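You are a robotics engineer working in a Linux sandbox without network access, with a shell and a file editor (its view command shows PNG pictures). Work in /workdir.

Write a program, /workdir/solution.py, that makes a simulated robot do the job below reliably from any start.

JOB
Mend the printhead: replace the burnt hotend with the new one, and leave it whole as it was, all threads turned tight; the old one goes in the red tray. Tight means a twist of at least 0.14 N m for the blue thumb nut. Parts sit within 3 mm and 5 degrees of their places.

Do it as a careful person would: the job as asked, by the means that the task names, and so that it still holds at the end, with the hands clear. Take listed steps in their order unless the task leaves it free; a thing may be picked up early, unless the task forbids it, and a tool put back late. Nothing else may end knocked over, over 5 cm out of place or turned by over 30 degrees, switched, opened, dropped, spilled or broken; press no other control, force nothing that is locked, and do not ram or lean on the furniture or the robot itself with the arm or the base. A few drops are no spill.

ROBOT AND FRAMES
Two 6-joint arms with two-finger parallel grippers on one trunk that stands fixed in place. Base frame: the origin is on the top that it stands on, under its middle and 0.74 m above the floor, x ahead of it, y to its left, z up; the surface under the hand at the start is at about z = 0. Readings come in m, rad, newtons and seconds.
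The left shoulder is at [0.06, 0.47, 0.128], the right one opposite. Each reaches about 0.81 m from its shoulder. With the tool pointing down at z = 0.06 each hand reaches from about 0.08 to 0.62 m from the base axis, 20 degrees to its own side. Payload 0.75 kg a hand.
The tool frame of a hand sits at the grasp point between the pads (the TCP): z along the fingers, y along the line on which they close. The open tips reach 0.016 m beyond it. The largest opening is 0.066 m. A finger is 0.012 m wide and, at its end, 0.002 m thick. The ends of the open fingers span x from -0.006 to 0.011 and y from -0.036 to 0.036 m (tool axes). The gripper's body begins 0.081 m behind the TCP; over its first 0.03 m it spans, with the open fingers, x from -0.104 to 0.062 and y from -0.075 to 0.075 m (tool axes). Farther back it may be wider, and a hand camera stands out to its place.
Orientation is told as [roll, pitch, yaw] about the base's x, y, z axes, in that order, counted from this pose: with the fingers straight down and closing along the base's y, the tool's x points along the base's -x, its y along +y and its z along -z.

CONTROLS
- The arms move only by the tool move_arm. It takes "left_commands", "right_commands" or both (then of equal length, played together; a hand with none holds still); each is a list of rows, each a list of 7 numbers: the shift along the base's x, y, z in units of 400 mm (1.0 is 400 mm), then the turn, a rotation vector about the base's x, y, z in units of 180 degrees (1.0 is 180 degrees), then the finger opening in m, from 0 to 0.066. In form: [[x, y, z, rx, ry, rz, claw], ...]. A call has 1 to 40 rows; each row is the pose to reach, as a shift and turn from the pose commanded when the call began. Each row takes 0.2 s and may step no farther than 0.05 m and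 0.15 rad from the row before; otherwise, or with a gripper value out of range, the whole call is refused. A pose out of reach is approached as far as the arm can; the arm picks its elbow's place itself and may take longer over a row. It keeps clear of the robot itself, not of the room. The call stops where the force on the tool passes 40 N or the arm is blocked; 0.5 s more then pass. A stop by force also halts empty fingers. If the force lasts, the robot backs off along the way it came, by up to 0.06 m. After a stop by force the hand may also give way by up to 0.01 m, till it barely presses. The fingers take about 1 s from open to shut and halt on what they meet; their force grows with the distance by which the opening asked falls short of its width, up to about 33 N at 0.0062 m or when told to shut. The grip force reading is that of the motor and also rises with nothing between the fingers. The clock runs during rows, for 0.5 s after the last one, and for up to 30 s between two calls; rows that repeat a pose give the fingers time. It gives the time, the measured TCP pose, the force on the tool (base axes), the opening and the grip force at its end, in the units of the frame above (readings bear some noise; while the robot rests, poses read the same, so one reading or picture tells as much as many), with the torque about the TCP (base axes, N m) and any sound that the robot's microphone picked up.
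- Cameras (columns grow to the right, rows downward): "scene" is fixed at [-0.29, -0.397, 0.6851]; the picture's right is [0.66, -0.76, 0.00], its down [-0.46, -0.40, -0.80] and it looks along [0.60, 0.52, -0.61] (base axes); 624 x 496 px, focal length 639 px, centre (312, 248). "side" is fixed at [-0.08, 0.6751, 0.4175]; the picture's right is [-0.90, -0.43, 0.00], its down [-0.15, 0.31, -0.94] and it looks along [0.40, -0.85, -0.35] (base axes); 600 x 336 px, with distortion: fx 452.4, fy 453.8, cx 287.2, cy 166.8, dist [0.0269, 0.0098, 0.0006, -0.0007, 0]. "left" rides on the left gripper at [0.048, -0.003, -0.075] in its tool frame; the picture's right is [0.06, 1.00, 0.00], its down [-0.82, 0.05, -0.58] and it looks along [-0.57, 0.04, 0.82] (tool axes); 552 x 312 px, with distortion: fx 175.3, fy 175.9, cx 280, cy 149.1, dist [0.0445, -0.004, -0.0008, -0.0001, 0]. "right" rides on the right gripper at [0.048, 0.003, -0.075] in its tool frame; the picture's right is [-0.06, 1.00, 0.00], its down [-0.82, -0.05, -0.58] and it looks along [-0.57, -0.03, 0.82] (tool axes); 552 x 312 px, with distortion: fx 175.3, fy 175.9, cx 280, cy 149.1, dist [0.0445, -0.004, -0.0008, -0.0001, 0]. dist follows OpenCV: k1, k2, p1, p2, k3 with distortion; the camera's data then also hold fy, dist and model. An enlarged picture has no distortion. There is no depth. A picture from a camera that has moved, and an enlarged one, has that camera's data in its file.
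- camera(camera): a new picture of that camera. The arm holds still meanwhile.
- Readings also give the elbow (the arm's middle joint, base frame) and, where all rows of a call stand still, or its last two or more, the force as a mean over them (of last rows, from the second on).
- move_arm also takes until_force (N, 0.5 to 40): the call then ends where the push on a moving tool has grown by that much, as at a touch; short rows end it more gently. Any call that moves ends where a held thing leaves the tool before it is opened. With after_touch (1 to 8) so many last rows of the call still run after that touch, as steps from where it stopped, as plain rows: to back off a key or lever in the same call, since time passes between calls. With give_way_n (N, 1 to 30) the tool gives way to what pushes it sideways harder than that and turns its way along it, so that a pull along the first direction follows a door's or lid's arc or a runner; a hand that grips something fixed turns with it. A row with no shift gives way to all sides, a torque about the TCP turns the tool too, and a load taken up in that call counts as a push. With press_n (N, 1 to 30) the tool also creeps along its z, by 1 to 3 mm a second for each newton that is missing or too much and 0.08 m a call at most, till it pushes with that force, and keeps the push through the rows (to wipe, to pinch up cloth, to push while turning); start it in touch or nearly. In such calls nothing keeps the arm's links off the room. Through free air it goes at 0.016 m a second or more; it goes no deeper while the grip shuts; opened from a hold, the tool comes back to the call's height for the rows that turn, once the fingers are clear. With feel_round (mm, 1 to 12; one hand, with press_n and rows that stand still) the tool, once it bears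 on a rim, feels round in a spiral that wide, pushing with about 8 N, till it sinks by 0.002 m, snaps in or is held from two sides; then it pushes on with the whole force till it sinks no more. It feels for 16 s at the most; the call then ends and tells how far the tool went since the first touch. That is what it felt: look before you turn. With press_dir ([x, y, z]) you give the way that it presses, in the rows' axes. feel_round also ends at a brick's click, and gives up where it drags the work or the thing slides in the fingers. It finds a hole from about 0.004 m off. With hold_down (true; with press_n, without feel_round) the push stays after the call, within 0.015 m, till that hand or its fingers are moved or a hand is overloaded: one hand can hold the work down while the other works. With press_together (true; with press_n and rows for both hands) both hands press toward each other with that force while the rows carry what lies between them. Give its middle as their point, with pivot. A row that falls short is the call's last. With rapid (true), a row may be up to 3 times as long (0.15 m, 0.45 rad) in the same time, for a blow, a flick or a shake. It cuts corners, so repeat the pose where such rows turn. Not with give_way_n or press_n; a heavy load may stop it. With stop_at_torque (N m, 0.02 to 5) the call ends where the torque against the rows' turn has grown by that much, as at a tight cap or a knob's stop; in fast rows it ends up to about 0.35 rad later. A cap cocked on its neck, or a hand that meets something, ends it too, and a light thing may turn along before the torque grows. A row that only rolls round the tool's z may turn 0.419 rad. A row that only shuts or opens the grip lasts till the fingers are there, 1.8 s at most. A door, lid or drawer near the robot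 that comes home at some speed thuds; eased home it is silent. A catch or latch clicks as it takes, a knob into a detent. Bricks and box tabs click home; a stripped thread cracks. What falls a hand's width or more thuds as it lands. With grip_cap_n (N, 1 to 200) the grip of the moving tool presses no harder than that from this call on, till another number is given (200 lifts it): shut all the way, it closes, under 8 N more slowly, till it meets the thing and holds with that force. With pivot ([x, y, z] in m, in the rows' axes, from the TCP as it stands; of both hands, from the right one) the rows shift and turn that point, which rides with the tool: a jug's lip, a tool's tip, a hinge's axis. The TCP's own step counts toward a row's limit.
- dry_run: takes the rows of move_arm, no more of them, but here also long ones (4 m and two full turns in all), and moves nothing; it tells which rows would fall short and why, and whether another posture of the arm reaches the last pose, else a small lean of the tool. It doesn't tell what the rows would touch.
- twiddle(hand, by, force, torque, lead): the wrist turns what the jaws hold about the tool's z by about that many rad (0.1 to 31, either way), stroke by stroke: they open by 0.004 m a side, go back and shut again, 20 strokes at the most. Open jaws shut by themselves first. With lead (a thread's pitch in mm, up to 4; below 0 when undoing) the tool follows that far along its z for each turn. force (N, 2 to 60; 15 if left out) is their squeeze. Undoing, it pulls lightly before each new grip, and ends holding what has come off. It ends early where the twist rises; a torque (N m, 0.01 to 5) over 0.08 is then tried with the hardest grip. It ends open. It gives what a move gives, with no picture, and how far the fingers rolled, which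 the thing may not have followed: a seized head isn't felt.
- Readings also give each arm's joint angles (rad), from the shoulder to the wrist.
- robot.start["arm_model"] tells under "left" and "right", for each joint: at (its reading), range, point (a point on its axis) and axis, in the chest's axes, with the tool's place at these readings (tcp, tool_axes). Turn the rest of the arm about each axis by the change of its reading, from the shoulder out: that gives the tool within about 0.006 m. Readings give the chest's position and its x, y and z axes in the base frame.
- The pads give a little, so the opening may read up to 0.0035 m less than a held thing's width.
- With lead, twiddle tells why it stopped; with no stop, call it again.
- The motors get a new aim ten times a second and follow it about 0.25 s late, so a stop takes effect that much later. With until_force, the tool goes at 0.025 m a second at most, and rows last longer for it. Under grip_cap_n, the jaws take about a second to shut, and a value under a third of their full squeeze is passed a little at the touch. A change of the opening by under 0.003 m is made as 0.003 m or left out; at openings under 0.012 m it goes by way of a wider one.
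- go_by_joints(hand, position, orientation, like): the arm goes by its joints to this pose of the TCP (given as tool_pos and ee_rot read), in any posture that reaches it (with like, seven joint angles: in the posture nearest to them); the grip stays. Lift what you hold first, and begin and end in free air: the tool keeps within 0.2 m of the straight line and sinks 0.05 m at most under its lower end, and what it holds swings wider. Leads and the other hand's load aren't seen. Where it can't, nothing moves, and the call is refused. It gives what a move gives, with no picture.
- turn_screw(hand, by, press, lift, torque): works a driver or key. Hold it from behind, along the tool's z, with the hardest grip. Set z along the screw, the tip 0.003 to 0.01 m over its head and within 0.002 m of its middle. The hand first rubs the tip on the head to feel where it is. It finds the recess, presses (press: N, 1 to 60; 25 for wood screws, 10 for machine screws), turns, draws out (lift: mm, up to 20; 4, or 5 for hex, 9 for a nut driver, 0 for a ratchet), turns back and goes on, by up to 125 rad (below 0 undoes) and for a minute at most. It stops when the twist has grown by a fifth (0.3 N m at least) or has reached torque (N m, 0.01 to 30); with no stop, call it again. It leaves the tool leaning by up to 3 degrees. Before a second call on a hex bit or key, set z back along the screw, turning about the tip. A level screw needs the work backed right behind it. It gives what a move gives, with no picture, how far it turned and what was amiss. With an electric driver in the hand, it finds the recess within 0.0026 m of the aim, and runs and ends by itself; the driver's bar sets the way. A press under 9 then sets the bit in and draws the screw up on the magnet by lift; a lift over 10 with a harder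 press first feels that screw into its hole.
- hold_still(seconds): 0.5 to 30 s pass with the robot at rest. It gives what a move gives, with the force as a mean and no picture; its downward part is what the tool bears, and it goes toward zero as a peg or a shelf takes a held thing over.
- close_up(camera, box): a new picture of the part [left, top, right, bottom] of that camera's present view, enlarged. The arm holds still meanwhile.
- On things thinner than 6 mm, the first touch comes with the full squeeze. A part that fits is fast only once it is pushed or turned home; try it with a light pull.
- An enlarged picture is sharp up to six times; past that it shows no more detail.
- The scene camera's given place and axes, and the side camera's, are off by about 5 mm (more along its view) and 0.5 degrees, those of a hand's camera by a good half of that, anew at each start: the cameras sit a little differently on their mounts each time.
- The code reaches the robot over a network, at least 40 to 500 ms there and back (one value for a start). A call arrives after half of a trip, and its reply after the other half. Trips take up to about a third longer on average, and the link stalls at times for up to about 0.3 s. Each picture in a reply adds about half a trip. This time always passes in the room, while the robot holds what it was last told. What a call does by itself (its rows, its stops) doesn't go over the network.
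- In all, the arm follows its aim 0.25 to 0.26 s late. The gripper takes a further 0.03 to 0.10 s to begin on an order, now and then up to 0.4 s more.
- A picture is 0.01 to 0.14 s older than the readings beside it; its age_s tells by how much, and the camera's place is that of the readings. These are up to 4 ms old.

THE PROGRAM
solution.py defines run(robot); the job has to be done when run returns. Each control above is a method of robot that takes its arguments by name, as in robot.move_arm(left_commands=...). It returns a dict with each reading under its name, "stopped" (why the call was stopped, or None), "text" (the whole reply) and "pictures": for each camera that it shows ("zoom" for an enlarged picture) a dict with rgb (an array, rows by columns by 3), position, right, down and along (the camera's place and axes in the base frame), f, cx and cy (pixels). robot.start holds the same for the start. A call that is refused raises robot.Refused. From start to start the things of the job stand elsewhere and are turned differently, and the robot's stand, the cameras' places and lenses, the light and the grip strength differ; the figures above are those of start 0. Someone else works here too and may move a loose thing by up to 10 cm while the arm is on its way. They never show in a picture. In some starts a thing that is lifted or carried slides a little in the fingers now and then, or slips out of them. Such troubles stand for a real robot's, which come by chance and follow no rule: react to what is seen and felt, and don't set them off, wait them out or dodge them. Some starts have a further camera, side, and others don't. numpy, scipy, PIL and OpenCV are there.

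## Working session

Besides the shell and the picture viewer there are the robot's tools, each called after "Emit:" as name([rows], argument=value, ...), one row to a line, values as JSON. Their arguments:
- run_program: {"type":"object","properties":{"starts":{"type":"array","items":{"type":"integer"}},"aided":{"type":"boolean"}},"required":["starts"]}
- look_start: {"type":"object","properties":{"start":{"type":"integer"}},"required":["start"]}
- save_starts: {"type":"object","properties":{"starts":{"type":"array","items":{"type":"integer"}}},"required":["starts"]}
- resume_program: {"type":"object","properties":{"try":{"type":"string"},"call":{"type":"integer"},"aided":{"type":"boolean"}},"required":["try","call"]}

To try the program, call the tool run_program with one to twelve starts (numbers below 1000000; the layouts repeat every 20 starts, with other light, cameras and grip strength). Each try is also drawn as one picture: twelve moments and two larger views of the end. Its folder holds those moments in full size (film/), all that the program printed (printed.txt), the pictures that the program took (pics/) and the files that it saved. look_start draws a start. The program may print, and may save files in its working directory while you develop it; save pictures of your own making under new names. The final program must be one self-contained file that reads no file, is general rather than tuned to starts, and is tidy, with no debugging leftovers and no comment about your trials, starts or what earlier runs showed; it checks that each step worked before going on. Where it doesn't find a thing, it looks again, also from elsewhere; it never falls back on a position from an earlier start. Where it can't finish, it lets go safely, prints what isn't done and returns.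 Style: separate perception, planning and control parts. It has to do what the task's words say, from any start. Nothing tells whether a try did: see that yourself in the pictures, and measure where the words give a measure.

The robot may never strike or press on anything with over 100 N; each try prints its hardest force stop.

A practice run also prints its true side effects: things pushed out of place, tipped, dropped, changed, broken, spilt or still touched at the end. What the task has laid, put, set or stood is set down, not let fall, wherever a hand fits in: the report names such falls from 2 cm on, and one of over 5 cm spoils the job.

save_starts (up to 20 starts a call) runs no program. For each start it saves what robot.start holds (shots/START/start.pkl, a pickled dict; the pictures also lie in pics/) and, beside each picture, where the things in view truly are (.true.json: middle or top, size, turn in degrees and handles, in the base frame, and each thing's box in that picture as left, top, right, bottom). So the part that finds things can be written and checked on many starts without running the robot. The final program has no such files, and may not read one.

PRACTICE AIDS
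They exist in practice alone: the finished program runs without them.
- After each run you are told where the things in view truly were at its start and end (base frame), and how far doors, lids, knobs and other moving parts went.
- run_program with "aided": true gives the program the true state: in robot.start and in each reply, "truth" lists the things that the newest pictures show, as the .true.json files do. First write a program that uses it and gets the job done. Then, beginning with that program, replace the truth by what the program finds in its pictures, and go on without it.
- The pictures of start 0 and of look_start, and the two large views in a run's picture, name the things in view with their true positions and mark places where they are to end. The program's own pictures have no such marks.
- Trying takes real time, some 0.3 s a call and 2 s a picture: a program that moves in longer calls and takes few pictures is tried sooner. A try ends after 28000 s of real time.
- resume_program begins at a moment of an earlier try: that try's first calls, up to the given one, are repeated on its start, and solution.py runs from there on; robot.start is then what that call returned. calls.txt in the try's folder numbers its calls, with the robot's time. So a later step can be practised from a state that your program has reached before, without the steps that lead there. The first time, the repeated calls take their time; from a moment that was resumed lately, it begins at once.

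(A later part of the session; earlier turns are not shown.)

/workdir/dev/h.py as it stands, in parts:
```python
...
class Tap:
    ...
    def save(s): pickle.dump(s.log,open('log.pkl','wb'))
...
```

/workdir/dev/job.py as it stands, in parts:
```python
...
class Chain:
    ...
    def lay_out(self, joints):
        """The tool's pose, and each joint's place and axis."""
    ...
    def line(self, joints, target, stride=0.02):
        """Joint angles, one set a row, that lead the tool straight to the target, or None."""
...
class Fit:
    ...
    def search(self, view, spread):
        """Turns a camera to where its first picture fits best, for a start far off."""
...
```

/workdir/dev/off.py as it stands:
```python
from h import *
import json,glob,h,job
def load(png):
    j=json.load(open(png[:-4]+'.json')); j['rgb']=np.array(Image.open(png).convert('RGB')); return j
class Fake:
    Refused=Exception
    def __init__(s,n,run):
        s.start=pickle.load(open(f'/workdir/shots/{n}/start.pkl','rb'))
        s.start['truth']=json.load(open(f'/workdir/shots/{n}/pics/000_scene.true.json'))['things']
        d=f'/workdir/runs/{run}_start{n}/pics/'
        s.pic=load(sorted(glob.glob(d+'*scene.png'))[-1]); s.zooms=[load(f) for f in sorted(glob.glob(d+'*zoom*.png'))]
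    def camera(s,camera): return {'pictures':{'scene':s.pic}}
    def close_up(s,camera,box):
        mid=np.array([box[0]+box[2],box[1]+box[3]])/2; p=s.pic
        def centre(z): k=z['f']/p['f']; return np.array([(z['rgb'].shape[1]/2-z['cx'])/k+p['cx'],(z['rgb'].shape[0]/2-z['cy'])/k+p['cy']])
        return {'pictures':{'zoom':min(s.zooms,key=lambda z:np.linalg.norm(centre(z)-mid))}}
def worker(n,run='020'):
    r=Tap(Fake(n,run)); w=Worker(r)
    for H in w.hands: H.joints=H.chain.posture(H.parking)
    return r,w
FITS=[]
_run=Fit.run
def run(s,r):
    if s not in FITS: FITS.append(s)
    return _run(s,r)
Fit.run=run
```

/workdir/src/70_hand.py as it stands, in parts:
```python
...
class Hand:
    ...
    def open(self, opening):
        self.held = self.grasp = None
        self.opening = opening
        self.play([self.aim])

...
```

```bash
cd /workdir; python3 - <<'E'
import pickle
o=pickle.load(open('runs/023_start6/dry.pkl','rb'))
bad=[x for x in o if 'every row' not in x[2]]
print(len(bad))
for x in bad[:5]: print(x[2][:420]); print()
E
```

```text
256
left hand would fall short: row 5, 6, 7, 8, 9, 10, 11, 12, 13, 14 (row 5: the arm would meet the robot's body; short by 0.011 m and 0.122 rad; no clear posture reaches the last pose from here; it does with the tool turned by [-0.209, 0.489, 0.0] rad about the base axes)

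right hand would fall short: row 6, 7, 8, 9, 10, 11, 12, 13, 14 (row 6: joint 6 at its end (1 is at the shoulder); short by 0.009 m and 1.169 rad; no clear posture reaches the last pose from here; it does with the tool turned by [0.244, 0.035, 0.087] rad about the base axes)

left hand would fall short: row 5, 6, 7, 8, 9, 10, 11, 12, 13, 14 (row 5: the arm would meet the robot's body; short by 0.048 m and 0.384 rad; no clear posture reaches the last pose from here)

left hand would fall short: row 5, 6, 7, 8, 9, 10, 11, 12, 13, 14 (row 5: the arm is stretched; short by 0.107 m and 4.328 rad; no clear posture reaches the last pose from here; it does with the tool turned by [-0.087, 0.192, -0.471] rad about the base axes)

right hand would fall short: row 5, 6, 7, 8, 9, 10, 11, 12, 13, 14 (row 5: the arm would meet the robot's body; short by 0.057 m and 0.314 rad; no clear posture reaches the last pose from here)
```

```bash
cd /workdir/dev; cat > t14.py <<'E'
from off import *
import re
r,w=worker(6); Hs={H.side:H for H in w.hands}
o=pickle.load(open('/workdir/runs/023_start6/dry.pkl','rb'))
D=[]
for side,path,t in o:
    H=Hs[side]; m=re.search(r'\(row (\d+): ([^;]*); short by ([\d.]+) m and ([\d.]+)',t)
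    k=int(m.group(1))-1 if m else len(path)
    for i,q in enumerate(path[:k+1]):
        if i==k and 'body' not in m.group(2): continue
        T,p,_=H.chain.lay_out(q); D.append((i==k,side,q,T,p,float(m.group(3)) if i==k else 0))
pickle.dump(D,open('/tmp/D.pkl','wb'))
im=np.full((700,1400,3),255,np.uint8)
for bad,side,q,T,p,sh in sorted(D,key=lambda d:d[0]):
    wr=p[4]*[1,1 if side=='left' else -1,1]; c=(255,0,0) if bad else (0,160,0)
    cv2.circle(im,(int(350-wr[1]*1000),int(500-wr[0]*1000)),2,c,-1)
    if abs(wr[1])<0.12: cv2.circle(im,(int(900+wr[0]*1000),int(650-wr[2]*1000)),2,c,-1)
cv2.circle(im,(350,500),48,(0,0,0),1); cv2.line(im,(900,650),(900,50),(0,0,0),1); cv2.line(im,(700,650),(1400,650),(0,0,0),1)
for r_ in (100,200): cv2.circle(im,(350,500),r_,(180,180,180),1); cv2.line(im,(900+r_,650),(900+r_,50),(180,180,180),1)
Image.fromarray(im).save('/workdir/view/a.png'); print(len(D),sum(d[0] for d in D))
E
python3 t14.py
```

```text
3616 203
```

View /workdir/view/a.png

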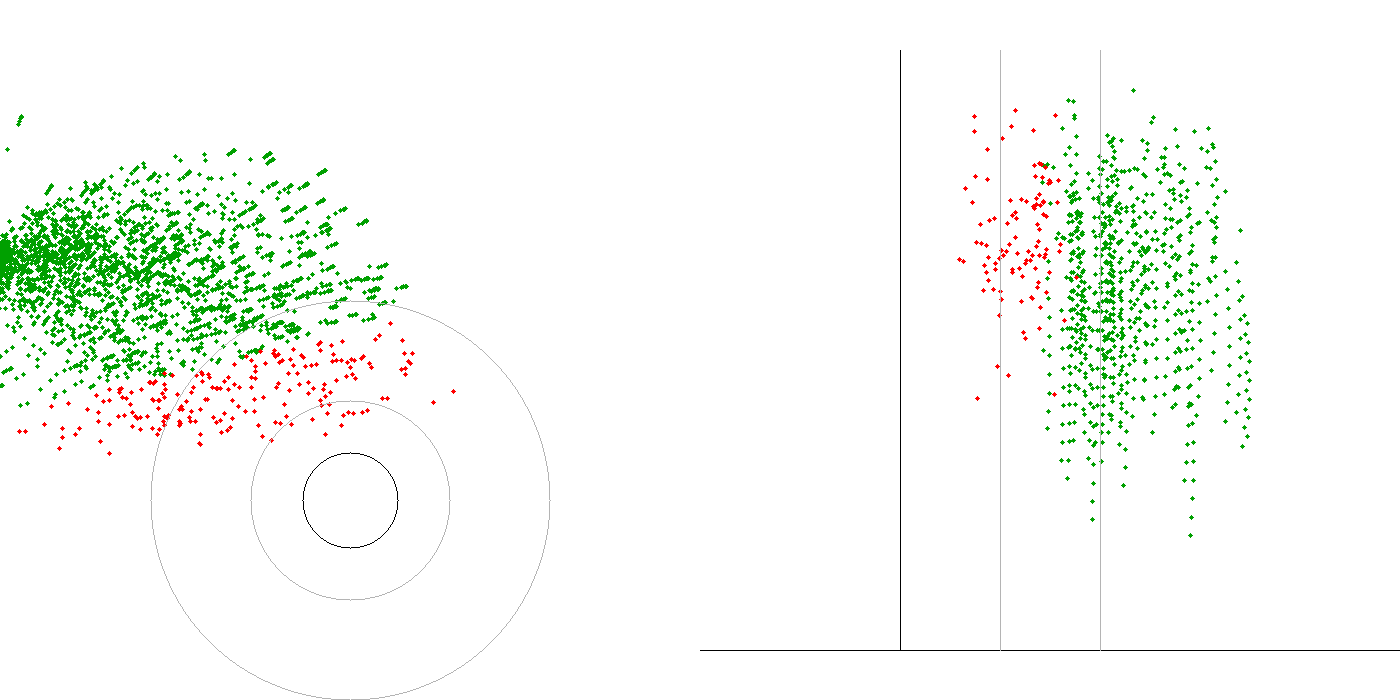

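```bash
cd /workdir; wc -l src/*.py; cat dev/t14.py
```

```text
  160 src/10_geometry.py
  152 src/20_solids.py
  115 src/30_things.py
  316 src/40_fitting.py
  221 src/50_bench.py
  144 src/60_plan.py
  157 src/70_hand.py
  187 src/80_work.py
 1452 total
from off import *
import re
r,w=worker(6); Hs={H.side:H for H in w.hands}
o=pickle.load(open('/workdir/runs/023_start6/dry.pkl','rb'))
D=[]
for side,path,t in o:
    H=Hs[side]; m=re.search(r'\(row (\d+): ([^;]*); short by ([\d.]+) m and ([\d.]+)',t)
    k=int(m.group(1))-1 if m else len(path)
    for i,q in enumerate(path[:k+1]):
        if i==k and 'body' not in m.group(2): continue
        T,p,_=H.chain.lay_out(q); D.append((i==k,side,q,T,p,float(m.group(3)) if i==k else 0))
pickle.dump(D,open('/tmp/D.pkl','wb'))
im=np.full((700,1400,3),255,np.uint8)
for bad,side,q,T,p,sh in sorted(D,key=lambda d:d[0]):
    wr=p[4]*[1,1 if side=='left' else -1,1]; c=(255,0,0) if bad else (0,160,0)
    cv2.circle(im,(int(350-wr[1]*1000),int(500-wr[0]*1000)),2,c,-1)
    if abs(wr[1])<0.12: cv2.circle(im,(int(900+wr[0]*1000),int(650-wr[2]*1000)),2,c,-1)
cv2.circle(im,(350,500),48,(0,0,0),1); cv2.line(im,(900,650),(900,50),(0,0,0),1); cv2.line(im,(700,650),(1400,650),(0,0,0),1)
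for r_ in (100,200): cv2.circle(im,(350,500),r_,(180,180,180),1); cv2.line(im,(900+r_,650),(900+r_,50),(180,180,180),1)
Image.fromarray(im).save('/workdir/view/a.png'); print(len(D),sum(d[0] for d in D))
```

```bash
cd /workdir; cat src/00*.py src/10_geometry.py src/20_solids.py src/30_things.py
```

```text
import functools
import itertools
from collections import namedtuple

import cv2
import numpy as np
from scipy.spatial import ConvexHull
from scipy.spatial.transform import Rotation

MM = 0.001
DEG = np.pi / 180
X, Y, Z = np.eye(3)


# ======================================================================================
# Geometry: poses are 4 x 4 matrices, lengths are metres
# ======================================================================================

def unit(v):
    return np.asarray(v, float) / np.linalg.norm(v)


def turn(vector):
    return Rotation.from_rotvec(np.array(vector, float)).as_matrix()


def turn_vector(rotation):
    return Rotation.from_matrix(np.array(rotation)).as_rotvec()


def angle_between(a, b):
    return float(np.arccos(np.clip(unit(a) @ unit(b), -1, 1)))


def swing(a, b):
    """The shortest rotation that takes direction a to direction b."""
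    axis = np.cross(a, b)
    if np.linalg.norm(axis) < 1e-9:
        axis = np.cross(a, X if abs(unit(a)[0]) < 0.9 else Y)
    return turn(unit(axis) * angle_between(a, b))


def pose(position=(0, 0, 0), rotation=np.eye(3)):
    result = np.eye(4)
    result[:3, :3], result[:3, 3] = rotation, position
    return result


def inverse(frame):
    return pose(-frame[:3, :3].T @ frame[:3, 3], frame[:3, :3].T)


def carry(frame, points):
    return np.asarray(points, float) @ frame[:3, :3].T + frame[:3, 3]


def shifted(frame, shift):
    return pose(frame[:3, 3] + shift, frame[:3, :3])


def nudged(frame, step):
    """The frame shifted by step[:3] and turned about its origin by step[3:] (base axes)."""
    return pose(frame[:3, 3] + step[:3], turn(step[3:]) @ frame[:3, :3])


def step_between(start, end):
    return np.r_[end[:3, 3] - start[:3, 3], turn_vector(end[:3, :3] @ start[:3, :3].T)]


def spun(frame, angle):
    """The frame turned about its own z."""
    return frame @ pose(rotation=turn(Z * angle))


def wrapped(angle):
    return (angle + np.pi) % (2 * np.pi) - np.pi


FINGERS_DOWN = np.diag([-1.0, 1.0, -1.0])


class Chain:
    """Kinematics of one arm, from the model that the robot gives."""

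    MOVING = [0, 1, 3, 4, 5, 6]

    def __init__(self, start, side):
        model = start["arm_model"][side]
        chest = np.array(start["chest position"])
        self.rest = np.array(model["at"])[self.MOVING]
        self.limits = np.array(model["range"])[self.MOVING]
        self.points = np.array(model["point"])[self.MOVING] + chest
        self.axes = np.array([unit(model["axis"][i]) for i in self.MOVING])
        axes = Rotation.from_matrix(np.array(model["tool_axes"]).T).as_matrix()
        self.tool = pose(np.array(model["tcp"]) + chest, axes)
        self.span = np.linalg.norm(self.points[[2, 4]] - self.points[[1, 2]], axis=1).sum()

    def lay_out(self, joints):
        """The tool's pose, and each joint's place and axis."""
        turns = Rotation.from_rotvec(self.axes * (joints - self.rest)[:, None]).as_matrix()
        link, points, axes = np.eye(4), [], []
        for rotation, point, axis in zip(turns, self.points, self.axes):
            points.append(carry(link, point))
            axes.append(link[:3, :3] @ axis)
            link = link @ pose(point - rotation @ point, rotation)
        return link @ self.tool, np.array(points), np.array(axes)

    def forward(self, joints):
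        return self.lay_out(joints)[0]

    def jacobian(self, joints):
        tool, points, axes = self.lay_out(joints)
        return tool, np.vstack([np.cross(axes, tool[:3, 3] - points).T, axes.T])

    def posture(self, target):
        """The joint angles for a pose with the elbow up and the wrist bent down, or None."""
        wrist = carry(target @ inverse(self.tool), self.points[4])
        if np.linalg.norm(wrist - self.points[1]) > self.span:
            return None
        now, then = (point - self.points[0] for point in (self.points[4], wrist))
        seed = self.rest.copy()
        seed[0] += wrapped(np.arctan2(then[1], then[0]) - np.arctan2(now[1], now[0])) * self.axes[0, 2]
        joints = self.solve(target, seed)
        if joints is not None:
            if wrapped(joints[4]) < 0:
                joints[3:] = joints[3] + np.pi, -joints[4], joints[5] + np.pi
            joints[3:] = wrapped(joints[3:])
        return joints

    def solve(self, target, seed):
        """The joint angles near seed that give the target pose, or None."""
        joints = np.array(seed, float)
        for _ in range(40):
            tool, jacobian = self.jacobian(joints)
            error = step_between(tool, target)
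            if np.abs(error).max() < 1e-6:
                return joints
            step = np.linalg.solve(jacobian.T @ jacobian + 1e-6 * np.eye(6), jacobian.T @ error)
            joints += step / max(1.0, np.abs(step).max() / 0.4)
        return None

    def line(self, joints, target, stride=0.02):
        """Joint angles, one set a row, that lead the tool straight to the target, or None."""
        here = self.forward(joints)
        step = step_between(here, target)
        count = int(max(np.linalg.norm(step[:3]) / stride, np.linalg.norm(step[3:]) / 0.1)) + 1
        path = []
        for k in range(1, count + 1):
            joints = self.solve(nudged(here, step * k / count), joints)
            if joints is None or np.any(joints < self.limits[:, 0]) or np.any(joints > self.limits[:, 1]):
                return None
            path.append(joints)
        return path

    def sweep(self, start, end):
        """Joint angles, one set a row, that change evenly from start to end."""
        tools = [self.forward(joints) for joints in np.linspace(start, end, 9)]
        steps = np.array([step_between(a, b) for a, b in zip(tools, tools[1:])])
        pace = max(np.linalg.norm(steps[:, :3], axis=1).max() / 0.03, np.linalg.norm(steps[:, 3:], axis=1).max() / 0.11)
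        return list(np.linspace(start, end, int(8 * pace) + 2)[1:])


# ======================================================================================
# Shapes: every thing is a few convex solids, each of one paint
# ======================================================================================

PAINTS = {
    "nothing": (128, 128, 128), "robot": (28, 27, 27), "table": (115, 120, 130),
    "board": (160, 148, 125), "grey": (100, 100, 105), "black": (45, 45, 48),
    "steel": (135, 135, 138), "burnt": (58, 44, 35), "orange": (185, 95, 42),
    "blue": (35, 70, 150), "red": (160, 40, 38), "bore": (14, 20, 40), "brass": (170, 130, 45),
}
PAINT = {name: index for index, name in enumerate(PAINTS)}
ROUGH = np.inf
FAR = 0.03
BOTH = (-1, 1)


class Solid:
    """The convex hull of some corners, true to the real thing within error (both in mm)."""

    def __init__(self, corners, paint, error=0.15):
        self.corners = np.array(corners, float) * MM
        self.paint, self.error = PAINT[paint], error * MM
        hull = ConvexHull(self.corners)
        self.planes = hull.equations[np.unique(hull.equations.round(7), axis=0, return_index=True)[1]]
        self.middle = (self.corners.min(axis=0) + self.corners.max(axis=0)) / 2
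        self.radius = np.linalg.norm(self.corners - self.middle, axis=1).max()
        face, corner = np.nonzero(hull.neighbors > np.arange(len(hull.neighbors))[:, None])
        normals = hull.equations[np.c_[face, hull.neighbors[face, corner]], :3]
        ends = np.c_[hull.simplices[face, (corner + 1) % 3], hull.simplices[face, (corner + 2) % 3]]
        flatness = (normals[:, 0] * normals[:, 1]).sum(axis=1)
        self.edges, self.edge_normals = ends[flatness < 0.99999], normals[flatness < 0.99999]

    def skin(self):
        """Points along the edges, the closer together the smaller the solid is."""
        spacing = max(2 * MM, self.radius / 10)
        points = np.concatenate([np.linspace(a, b, int(np.linalg.norm(b - a) / spacing) + 2)
                                 for a, b in self.corners[self.edges]])
        return points[np.unique((points / spacing).round(), axis=0, return_index=True)[1]]

    def entry(self, origin, rays):
        """How far each unit ray goes before it enters the solid (inf where it misses)."""
        result = np.full(len(rays), np.inf)
        offset = self.middle - origin
        near = np.flatnonzero(offset @ offset - (rays @ offset) ** 2 < self.radius ** 2)
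        slope = rays[near] @ self.planes[:, :3].T
        reach = -(self.planes[:, :3] @ origin + self.planes[:, 3]) / (slope + 1e-15)
        enter = np.where(slope < 0, reach, -np.inf).max(axis=1)
        leave = np.where(slope < 0, np.inf, reach).min(axis=1)
        hit = (enter < leave) & (enter > 0)
        result[near[hit]] = enter[hit]
        return result

    def distance(self, points):
        """A lower bound on how near the points come, below zero inside and FAR at most."""
        near = points[((points - self.middle) ** 2).sum(axis=1) < (self.radius + FAR) ** 2]
        return (near @ self.planes[:, :3].T + self.planes[:, 3]).max(axis=1).min(initial=FAR)


def block(xs, ys, zs, paint, bevel=0.0, **error):
    corners = np.array(list(itertools.product(xs, ys, zs)), float)
    if bevel:
        inward = np.sign(corners.mean(axis=0) - corners) * bevel
        corners = np.concatenate([corners + inward * (1 - axis) for axis in (X, Y, Z)])
    return Solid(corners, paint, **error)


def drum(profile, paint, at=(0, 0), sides=36, **error):
    """A solid of revolution about z from (radius, height) pairs."""
    angles = np.arange(sides) * 2 * np.pi / sides
    return Solid([(at[0] + radius * np.cos(a), at[1] + radius * np.sin(a), height)
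                  for radius, height in profile for a in angles], paint, **error)


def rod(radius, zs, paint, at=(0, 0), sides=36, **error):
    return drum([(radius, z) for z in zs], paint, at, sides, **error)


def basin(half_x, half_y, corner, floor, height, taper, paint):
    """A floor and four walls with rounded upright edges, narrower by taper at the foot."""
    rim = [np.array([sx * (half_x - corner + corner * np.cos(a)), sy * (half_y - corner + corner * np.sin(a))])
           for sx in BOTH for sy in BOTH for a in np.linspace(0, np.pi / 2, 5)]
    walls = [[point for point in rim if s * point[k] > half - corner / 3]
             for k, half in enumerate((half_x, half_y)) for s in BOTH]
    foot = 1 - taper / np.array([half_x, half_y])
    return [Solid([*((*point * foot, 0) for point in outline), *((*point, top) for point in outline)], paint, 0.8)
            for outline, top in ((rim, floor), *((wall, height) for wall in walls))]


class Body:
    """A shape at its believed pose."""

    def __init__(self, name, solids, frame):
        self.name, self.solids, self.pose = name, solids, np.array(frame)
        self.radius = max(np.linalg.norm(solid.middle) + solid.radius for solid in solids)

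    def at(self, frame):
        return Body(self.name, self.solids, frame)

    @property
    def position(self):
        return self.pose[:3, 3].copy()

    @property
    def axis(self):
        return self.pose[:3, 2].copy()

    @property
    def skin(self):
        return carry(self.pose, np.concatenate([solid.skin for solid in self.solids]))

    @property
    def bottom(self):
        return min(carry(self.pose, solid.corners)[:, 2].min() for solid in self.solids)

    def entry(self, origin, rays):
        """Range and paint of what each ray meets first on this body."""
        local_origin, local_rays = carry(inverse(self.pose), origin), rays @ self.pose[:3, :3]
        ranges = np.array([solid.entry(local_origin, local_rays) for solid in self.solids])
        first = ranges.argmin(axis=0)
        return ranges.min(axis=0), np.array([solid.paint for solid in self.solids])[first]

    def distance(self, points):
        local = carry(inverse(self.pose), points)
        local = local[(local ** 2).sum(axis=1) < (self.radius + FAR) ** 2]
        return min(solid.distance(local) for solid in self.solids) if len(local) else FAR


def gap(bodies, others):
    """How near two sets of bodies come to each other, FAR at most."""
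    pairs = [(a, b) for a in bodies for b in others
             if np.linalg.norm(a.position - b.position) < a.radius + b.radius + FAR]
    return min((b.distance(a.skin) for pair in pairs for a, b in (pair, pair[::-1])), default=FAR)


def slack(shift_mm, turn_deg, rise_mm=None, tilt_deg=None):
    """Uncertainty of a pose; height and tilt may be known better or worse than the rest."""
    rise_mm = shift_mm if rise_mm is None else rise_mm
    tilt_deg = turn_deg if tilt_deg is None else tilt_deg
    return np.r_[np.array([shift_mm, shift_mm, rise_mm]) * MM,
                 np.array([tilt_deg, tilt_deg, turn_deg]) * DEG]


def cast(bodies, origin, rays):
    """Range, paint and body number of what each ray meets first."""
    ranges, paints = map(np.array, zip(*(body.entry(origin, rays) for body in bodies)))
    owner = ranges.argmin(axis=0)
    nearest = ranges.min(axis=0)
    paint = np.where(np.isinf(nearest), PAINT["nothing"], paints[owner, np.arange(len(rays))])
    return nearest, paint, np.where(np.isinf(nearest), -1, owner)


# ======================================================================================
# The things of the job, in mm. The stand's frame is on the board under its middle, with y
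# along its length; the board uses the same frame. Loose parts have theirs in their middle,
# with z up as they are built in and y along the line on which the fingers take them.
# ======================================================================================

BOARD_THICKNESS = 12 * MM
BOARD_X, BOARD_Y = (-95, 125), (-300, 300)
STUD_SPAN = 38
TRAY_FLOOR = 4 * MM

TABLE = [block((-500, 700), (-900, 900), (-40, -12), "table", error=ROUGH)]
BOARD = [block(BOARD_X, BOARD_Y, (-12, 0), "board", bevel=1.5),
         block((-34, -26), (160, 230), (0, 4), "grey", error=ROUGH),
         *(rod(15, (0, 25.7), "grey", (-30, y)) for y in (160, 230)),
         *(block((sx * x, sx * 51.5), (sy * y, sy * 71.5), (0, 4.5), "orange")
           for sx in BOTH for sy in BOTH for x, y in ((45.5, 49.5), (29.5, 65.5)))]
LEAFLET_ROOM = [Solid([(x, y, z) for z in (-12, 270) for x in (139 + 0.35 * z, 400) for y in (low, low + 200)],
                      "robot", ROUGH) for low in range(-400, 400, 200)]
STAND = [block((-45, 45), (-65, 65), (0, 14), "black", bevel=1.0),
         block((-27, 27), (-55, 55), (50, 60), "black", bevel=0.5),
         rod(18.5, (60, 60.2), "steel"),
         *(block((-16, 16), (s * 36, s * 52), (14, 50), "steel") for s in BOTH),
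         *(rod(7, (60, 80), "steel", (0, s * STUD_SPAN), 6) for s in BOTH),
         *(rod(2.5, (80, 97), "steel", (0, s * STUD_SPAN), 12) for s in BOTH),
         *(rod(2.7, (60, 61.7), "steel", (sx * 20, sy * 48), 16) for sx in BOTH for sy in BOTH)]


def hotend_shape(paint, block_paint):
    return [drum([(0.5, -30.5), (3.3, -27.5), (3.3, -24.5)], "brass", sides=12, error=ROUGH),
            rod(7.9, (-24.5, -13), block_paint),
            rod(2, (-13, -8), "steel", sides=12, error=ROUGH),
            rod(10.9, (-8, 17.5), paint),
            drum([(5.9, 17.5), (5.9, 28.4), (4.6, 29.5)], paint),
            rod(3, (29.5, 30.5), "black", sides=12, error=ROUGH)]


# paint: what a thing is spotted by. rests: the ways it can lie. spins: how many turns about z
# leave it as it is. width, grip_height: where the fingers take it; depth: how far along them.
Kind = namedtuple("Kind", "solids paint rests spins width grip_height depth squeeze", defaults=[None] * 4)
UPRIGHT, LYING, UPSIDE_DOWN = (turn(Y * angle * DEG) for angle in (0, 90, 180))
ROUND = 24

TRAY = Kind(basin(45, 60, 8.3, 4, 23, 2, "red"), "red", [UPRIGHT], 2)
NUT = Kind([drum([(9.95, -2.5), (10.25, -1.5), (10.25, 4.9), (9.95, 5.9), (9.4, 6.5)], "blue", error=0.3),
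            rod(6.5, (-6.5, -2.5), "blue"),
            *(rod(3, (s * 6.5, s * 6.55), "bore", sides=20, error=0.25) for s in BOTH)],
           "blue", [UPRIGHT, LYING, UPSIDE_DOWN], ROUND, 20 * MM, 2 * MM, 12 * MM, 20)
COVER = Kind([block((-STUD_SPAN, STUD_SPAN), (-9, 9), (4.5, 14.3), "orange"),
              block((-16, 16), (-21, 21), (4.5, 14.3), "orange"),
              *(rod(10, (4.5, 14.3), "orange", (s * STUD_SPAN, 0)) for s in BOTH),
              *(block((-16, 16), (s * 19, s * 21), (-14.5, 14.3), "orange") for s in BOTH),
              *(block((-14, 14), (s * 21, s * 27), (-14, 13.9), "black") for s in BOTH)],
             "orange", [UPRIGHT, UPSIDE_DOWN], 2, 54 * MM, 2 * MM, 8 * MM, 25)
NEW_HOTEND, BURNT_HOTEND = (Kind(hotend_shape(*paints), paints[0], [LYING], ROUND, 22 * MM, 10 * MM, 10 * MM, 30)
                            for paints in (("red", "steel"), ("burnt", "burnt")))

# Where the parts belong, in the stand's frame.
HOTEND_SEAT = pose((0, 0, 62.5 * MM))
COVER_SEAT = pose((0, 0, 75.5 * MM), turn(Z * 90 * DEG))
NUT_SEATS = [pose((0, s * STUD_SPAN * MM, 96.5 * MM)) for s in BOTH]


class Part(Body):
    """A loose thing."""

    def __init__(self, name, kind, frame):
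        super().__init__(name, kind.solids, frame)
        self.kind = kind

    def resting(self, rotation, ground):
        """Its pose when it lies, turned so, on a point of some surface."""
        return pose(ground - Z * self.at(pose(rotation=rotation)).bottom, rotation)

    def alike(self, frame):
        """The poses in which it fills the same room as at frame and has its y level."""
        if self.kind.spins == ROUND and abs(frame[2, 2]) < 0.95:
            level = spun(frame, np.arctan2(frame[2, 1], frame[2, 0]))
            return [level, spun(level, np.pi)]
        return [spun(frame, 2 * np.pi * k / self.kind.spins) for k in range(self.kind.spins)]

    def hold(self, pitch):
        """Its pose in the tool's frame when the fingers come at that angle to its axis."""
        tool = pose(Z * self.kind.grip_height, FINGERS_DOWN @ turn(Y * pitch))
        return pose((PAD_MIDDLE, 0, self.kind.depth)) @ inverse(tool)


# The robot's own shape. Fingers and gripper are in the tool's frame.
FINGERTIP = 16 * MM
PAD_MIDDLE = 2.7 * MM
FULL_OPENING = 0.066


@functools.lru_cache(maxsize=64)
def finger_shape(opening):
    """Both fingers: the tapering ends exactly, the rest as an envelope."""
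    half = opening / 2 / MM
    tip, middle = ((-1.5, 8.55), (-0.1, 1.55), 16), ((-18.2, 17.35), (4.55, 22.6), -30)
    knuckle, root = ((-28, 27), (4.5, 26), -48), ((-28, 27), (4.5, 28), -82)
    return [Solid([(x, s * (half + y), z) for xs, ys, z in sections for x in xs for y in ys], "robot", error)
            for s in BOTH for sections, error in (((tip, middle), 0.15), ((middle, knuckle, root), ROUGH))]


GRIPPER = [block((-36, 36), (-75, 75), (-108, -81), "robot", error=ROUGH),
           block((-32, 32), (-32, 32), (-225, -108), "robot", error=ROUGH),
           block((30, 63), (-10, 10), (-92, -64), "robot", error=ROUGH),
           block((-118, -30), (-23, 23), (-146, -102), "robot", error=ROUGH)]
ARM_LINK = [rod(38, (-20, 320), "robot", sides=12, error=ROUGH)]
TRUNK = [rod(48, (0, 36), "robot", sides=16, error=ROUGH),
         rod(44, (36, 115), "robot", sides=16, error=ROUGH),
         *(Solid([(24 * np.cos(a) - 0.34 * (z - 115), 22 * np.sin(a), z)
                  for a in np.arange(12) * np.pi / 6 for z in (low, low + 150)], "robot", ROUGH)
           for low in range(115, 900, 150))]cat: 'src/00*.py': No such file or directory
```

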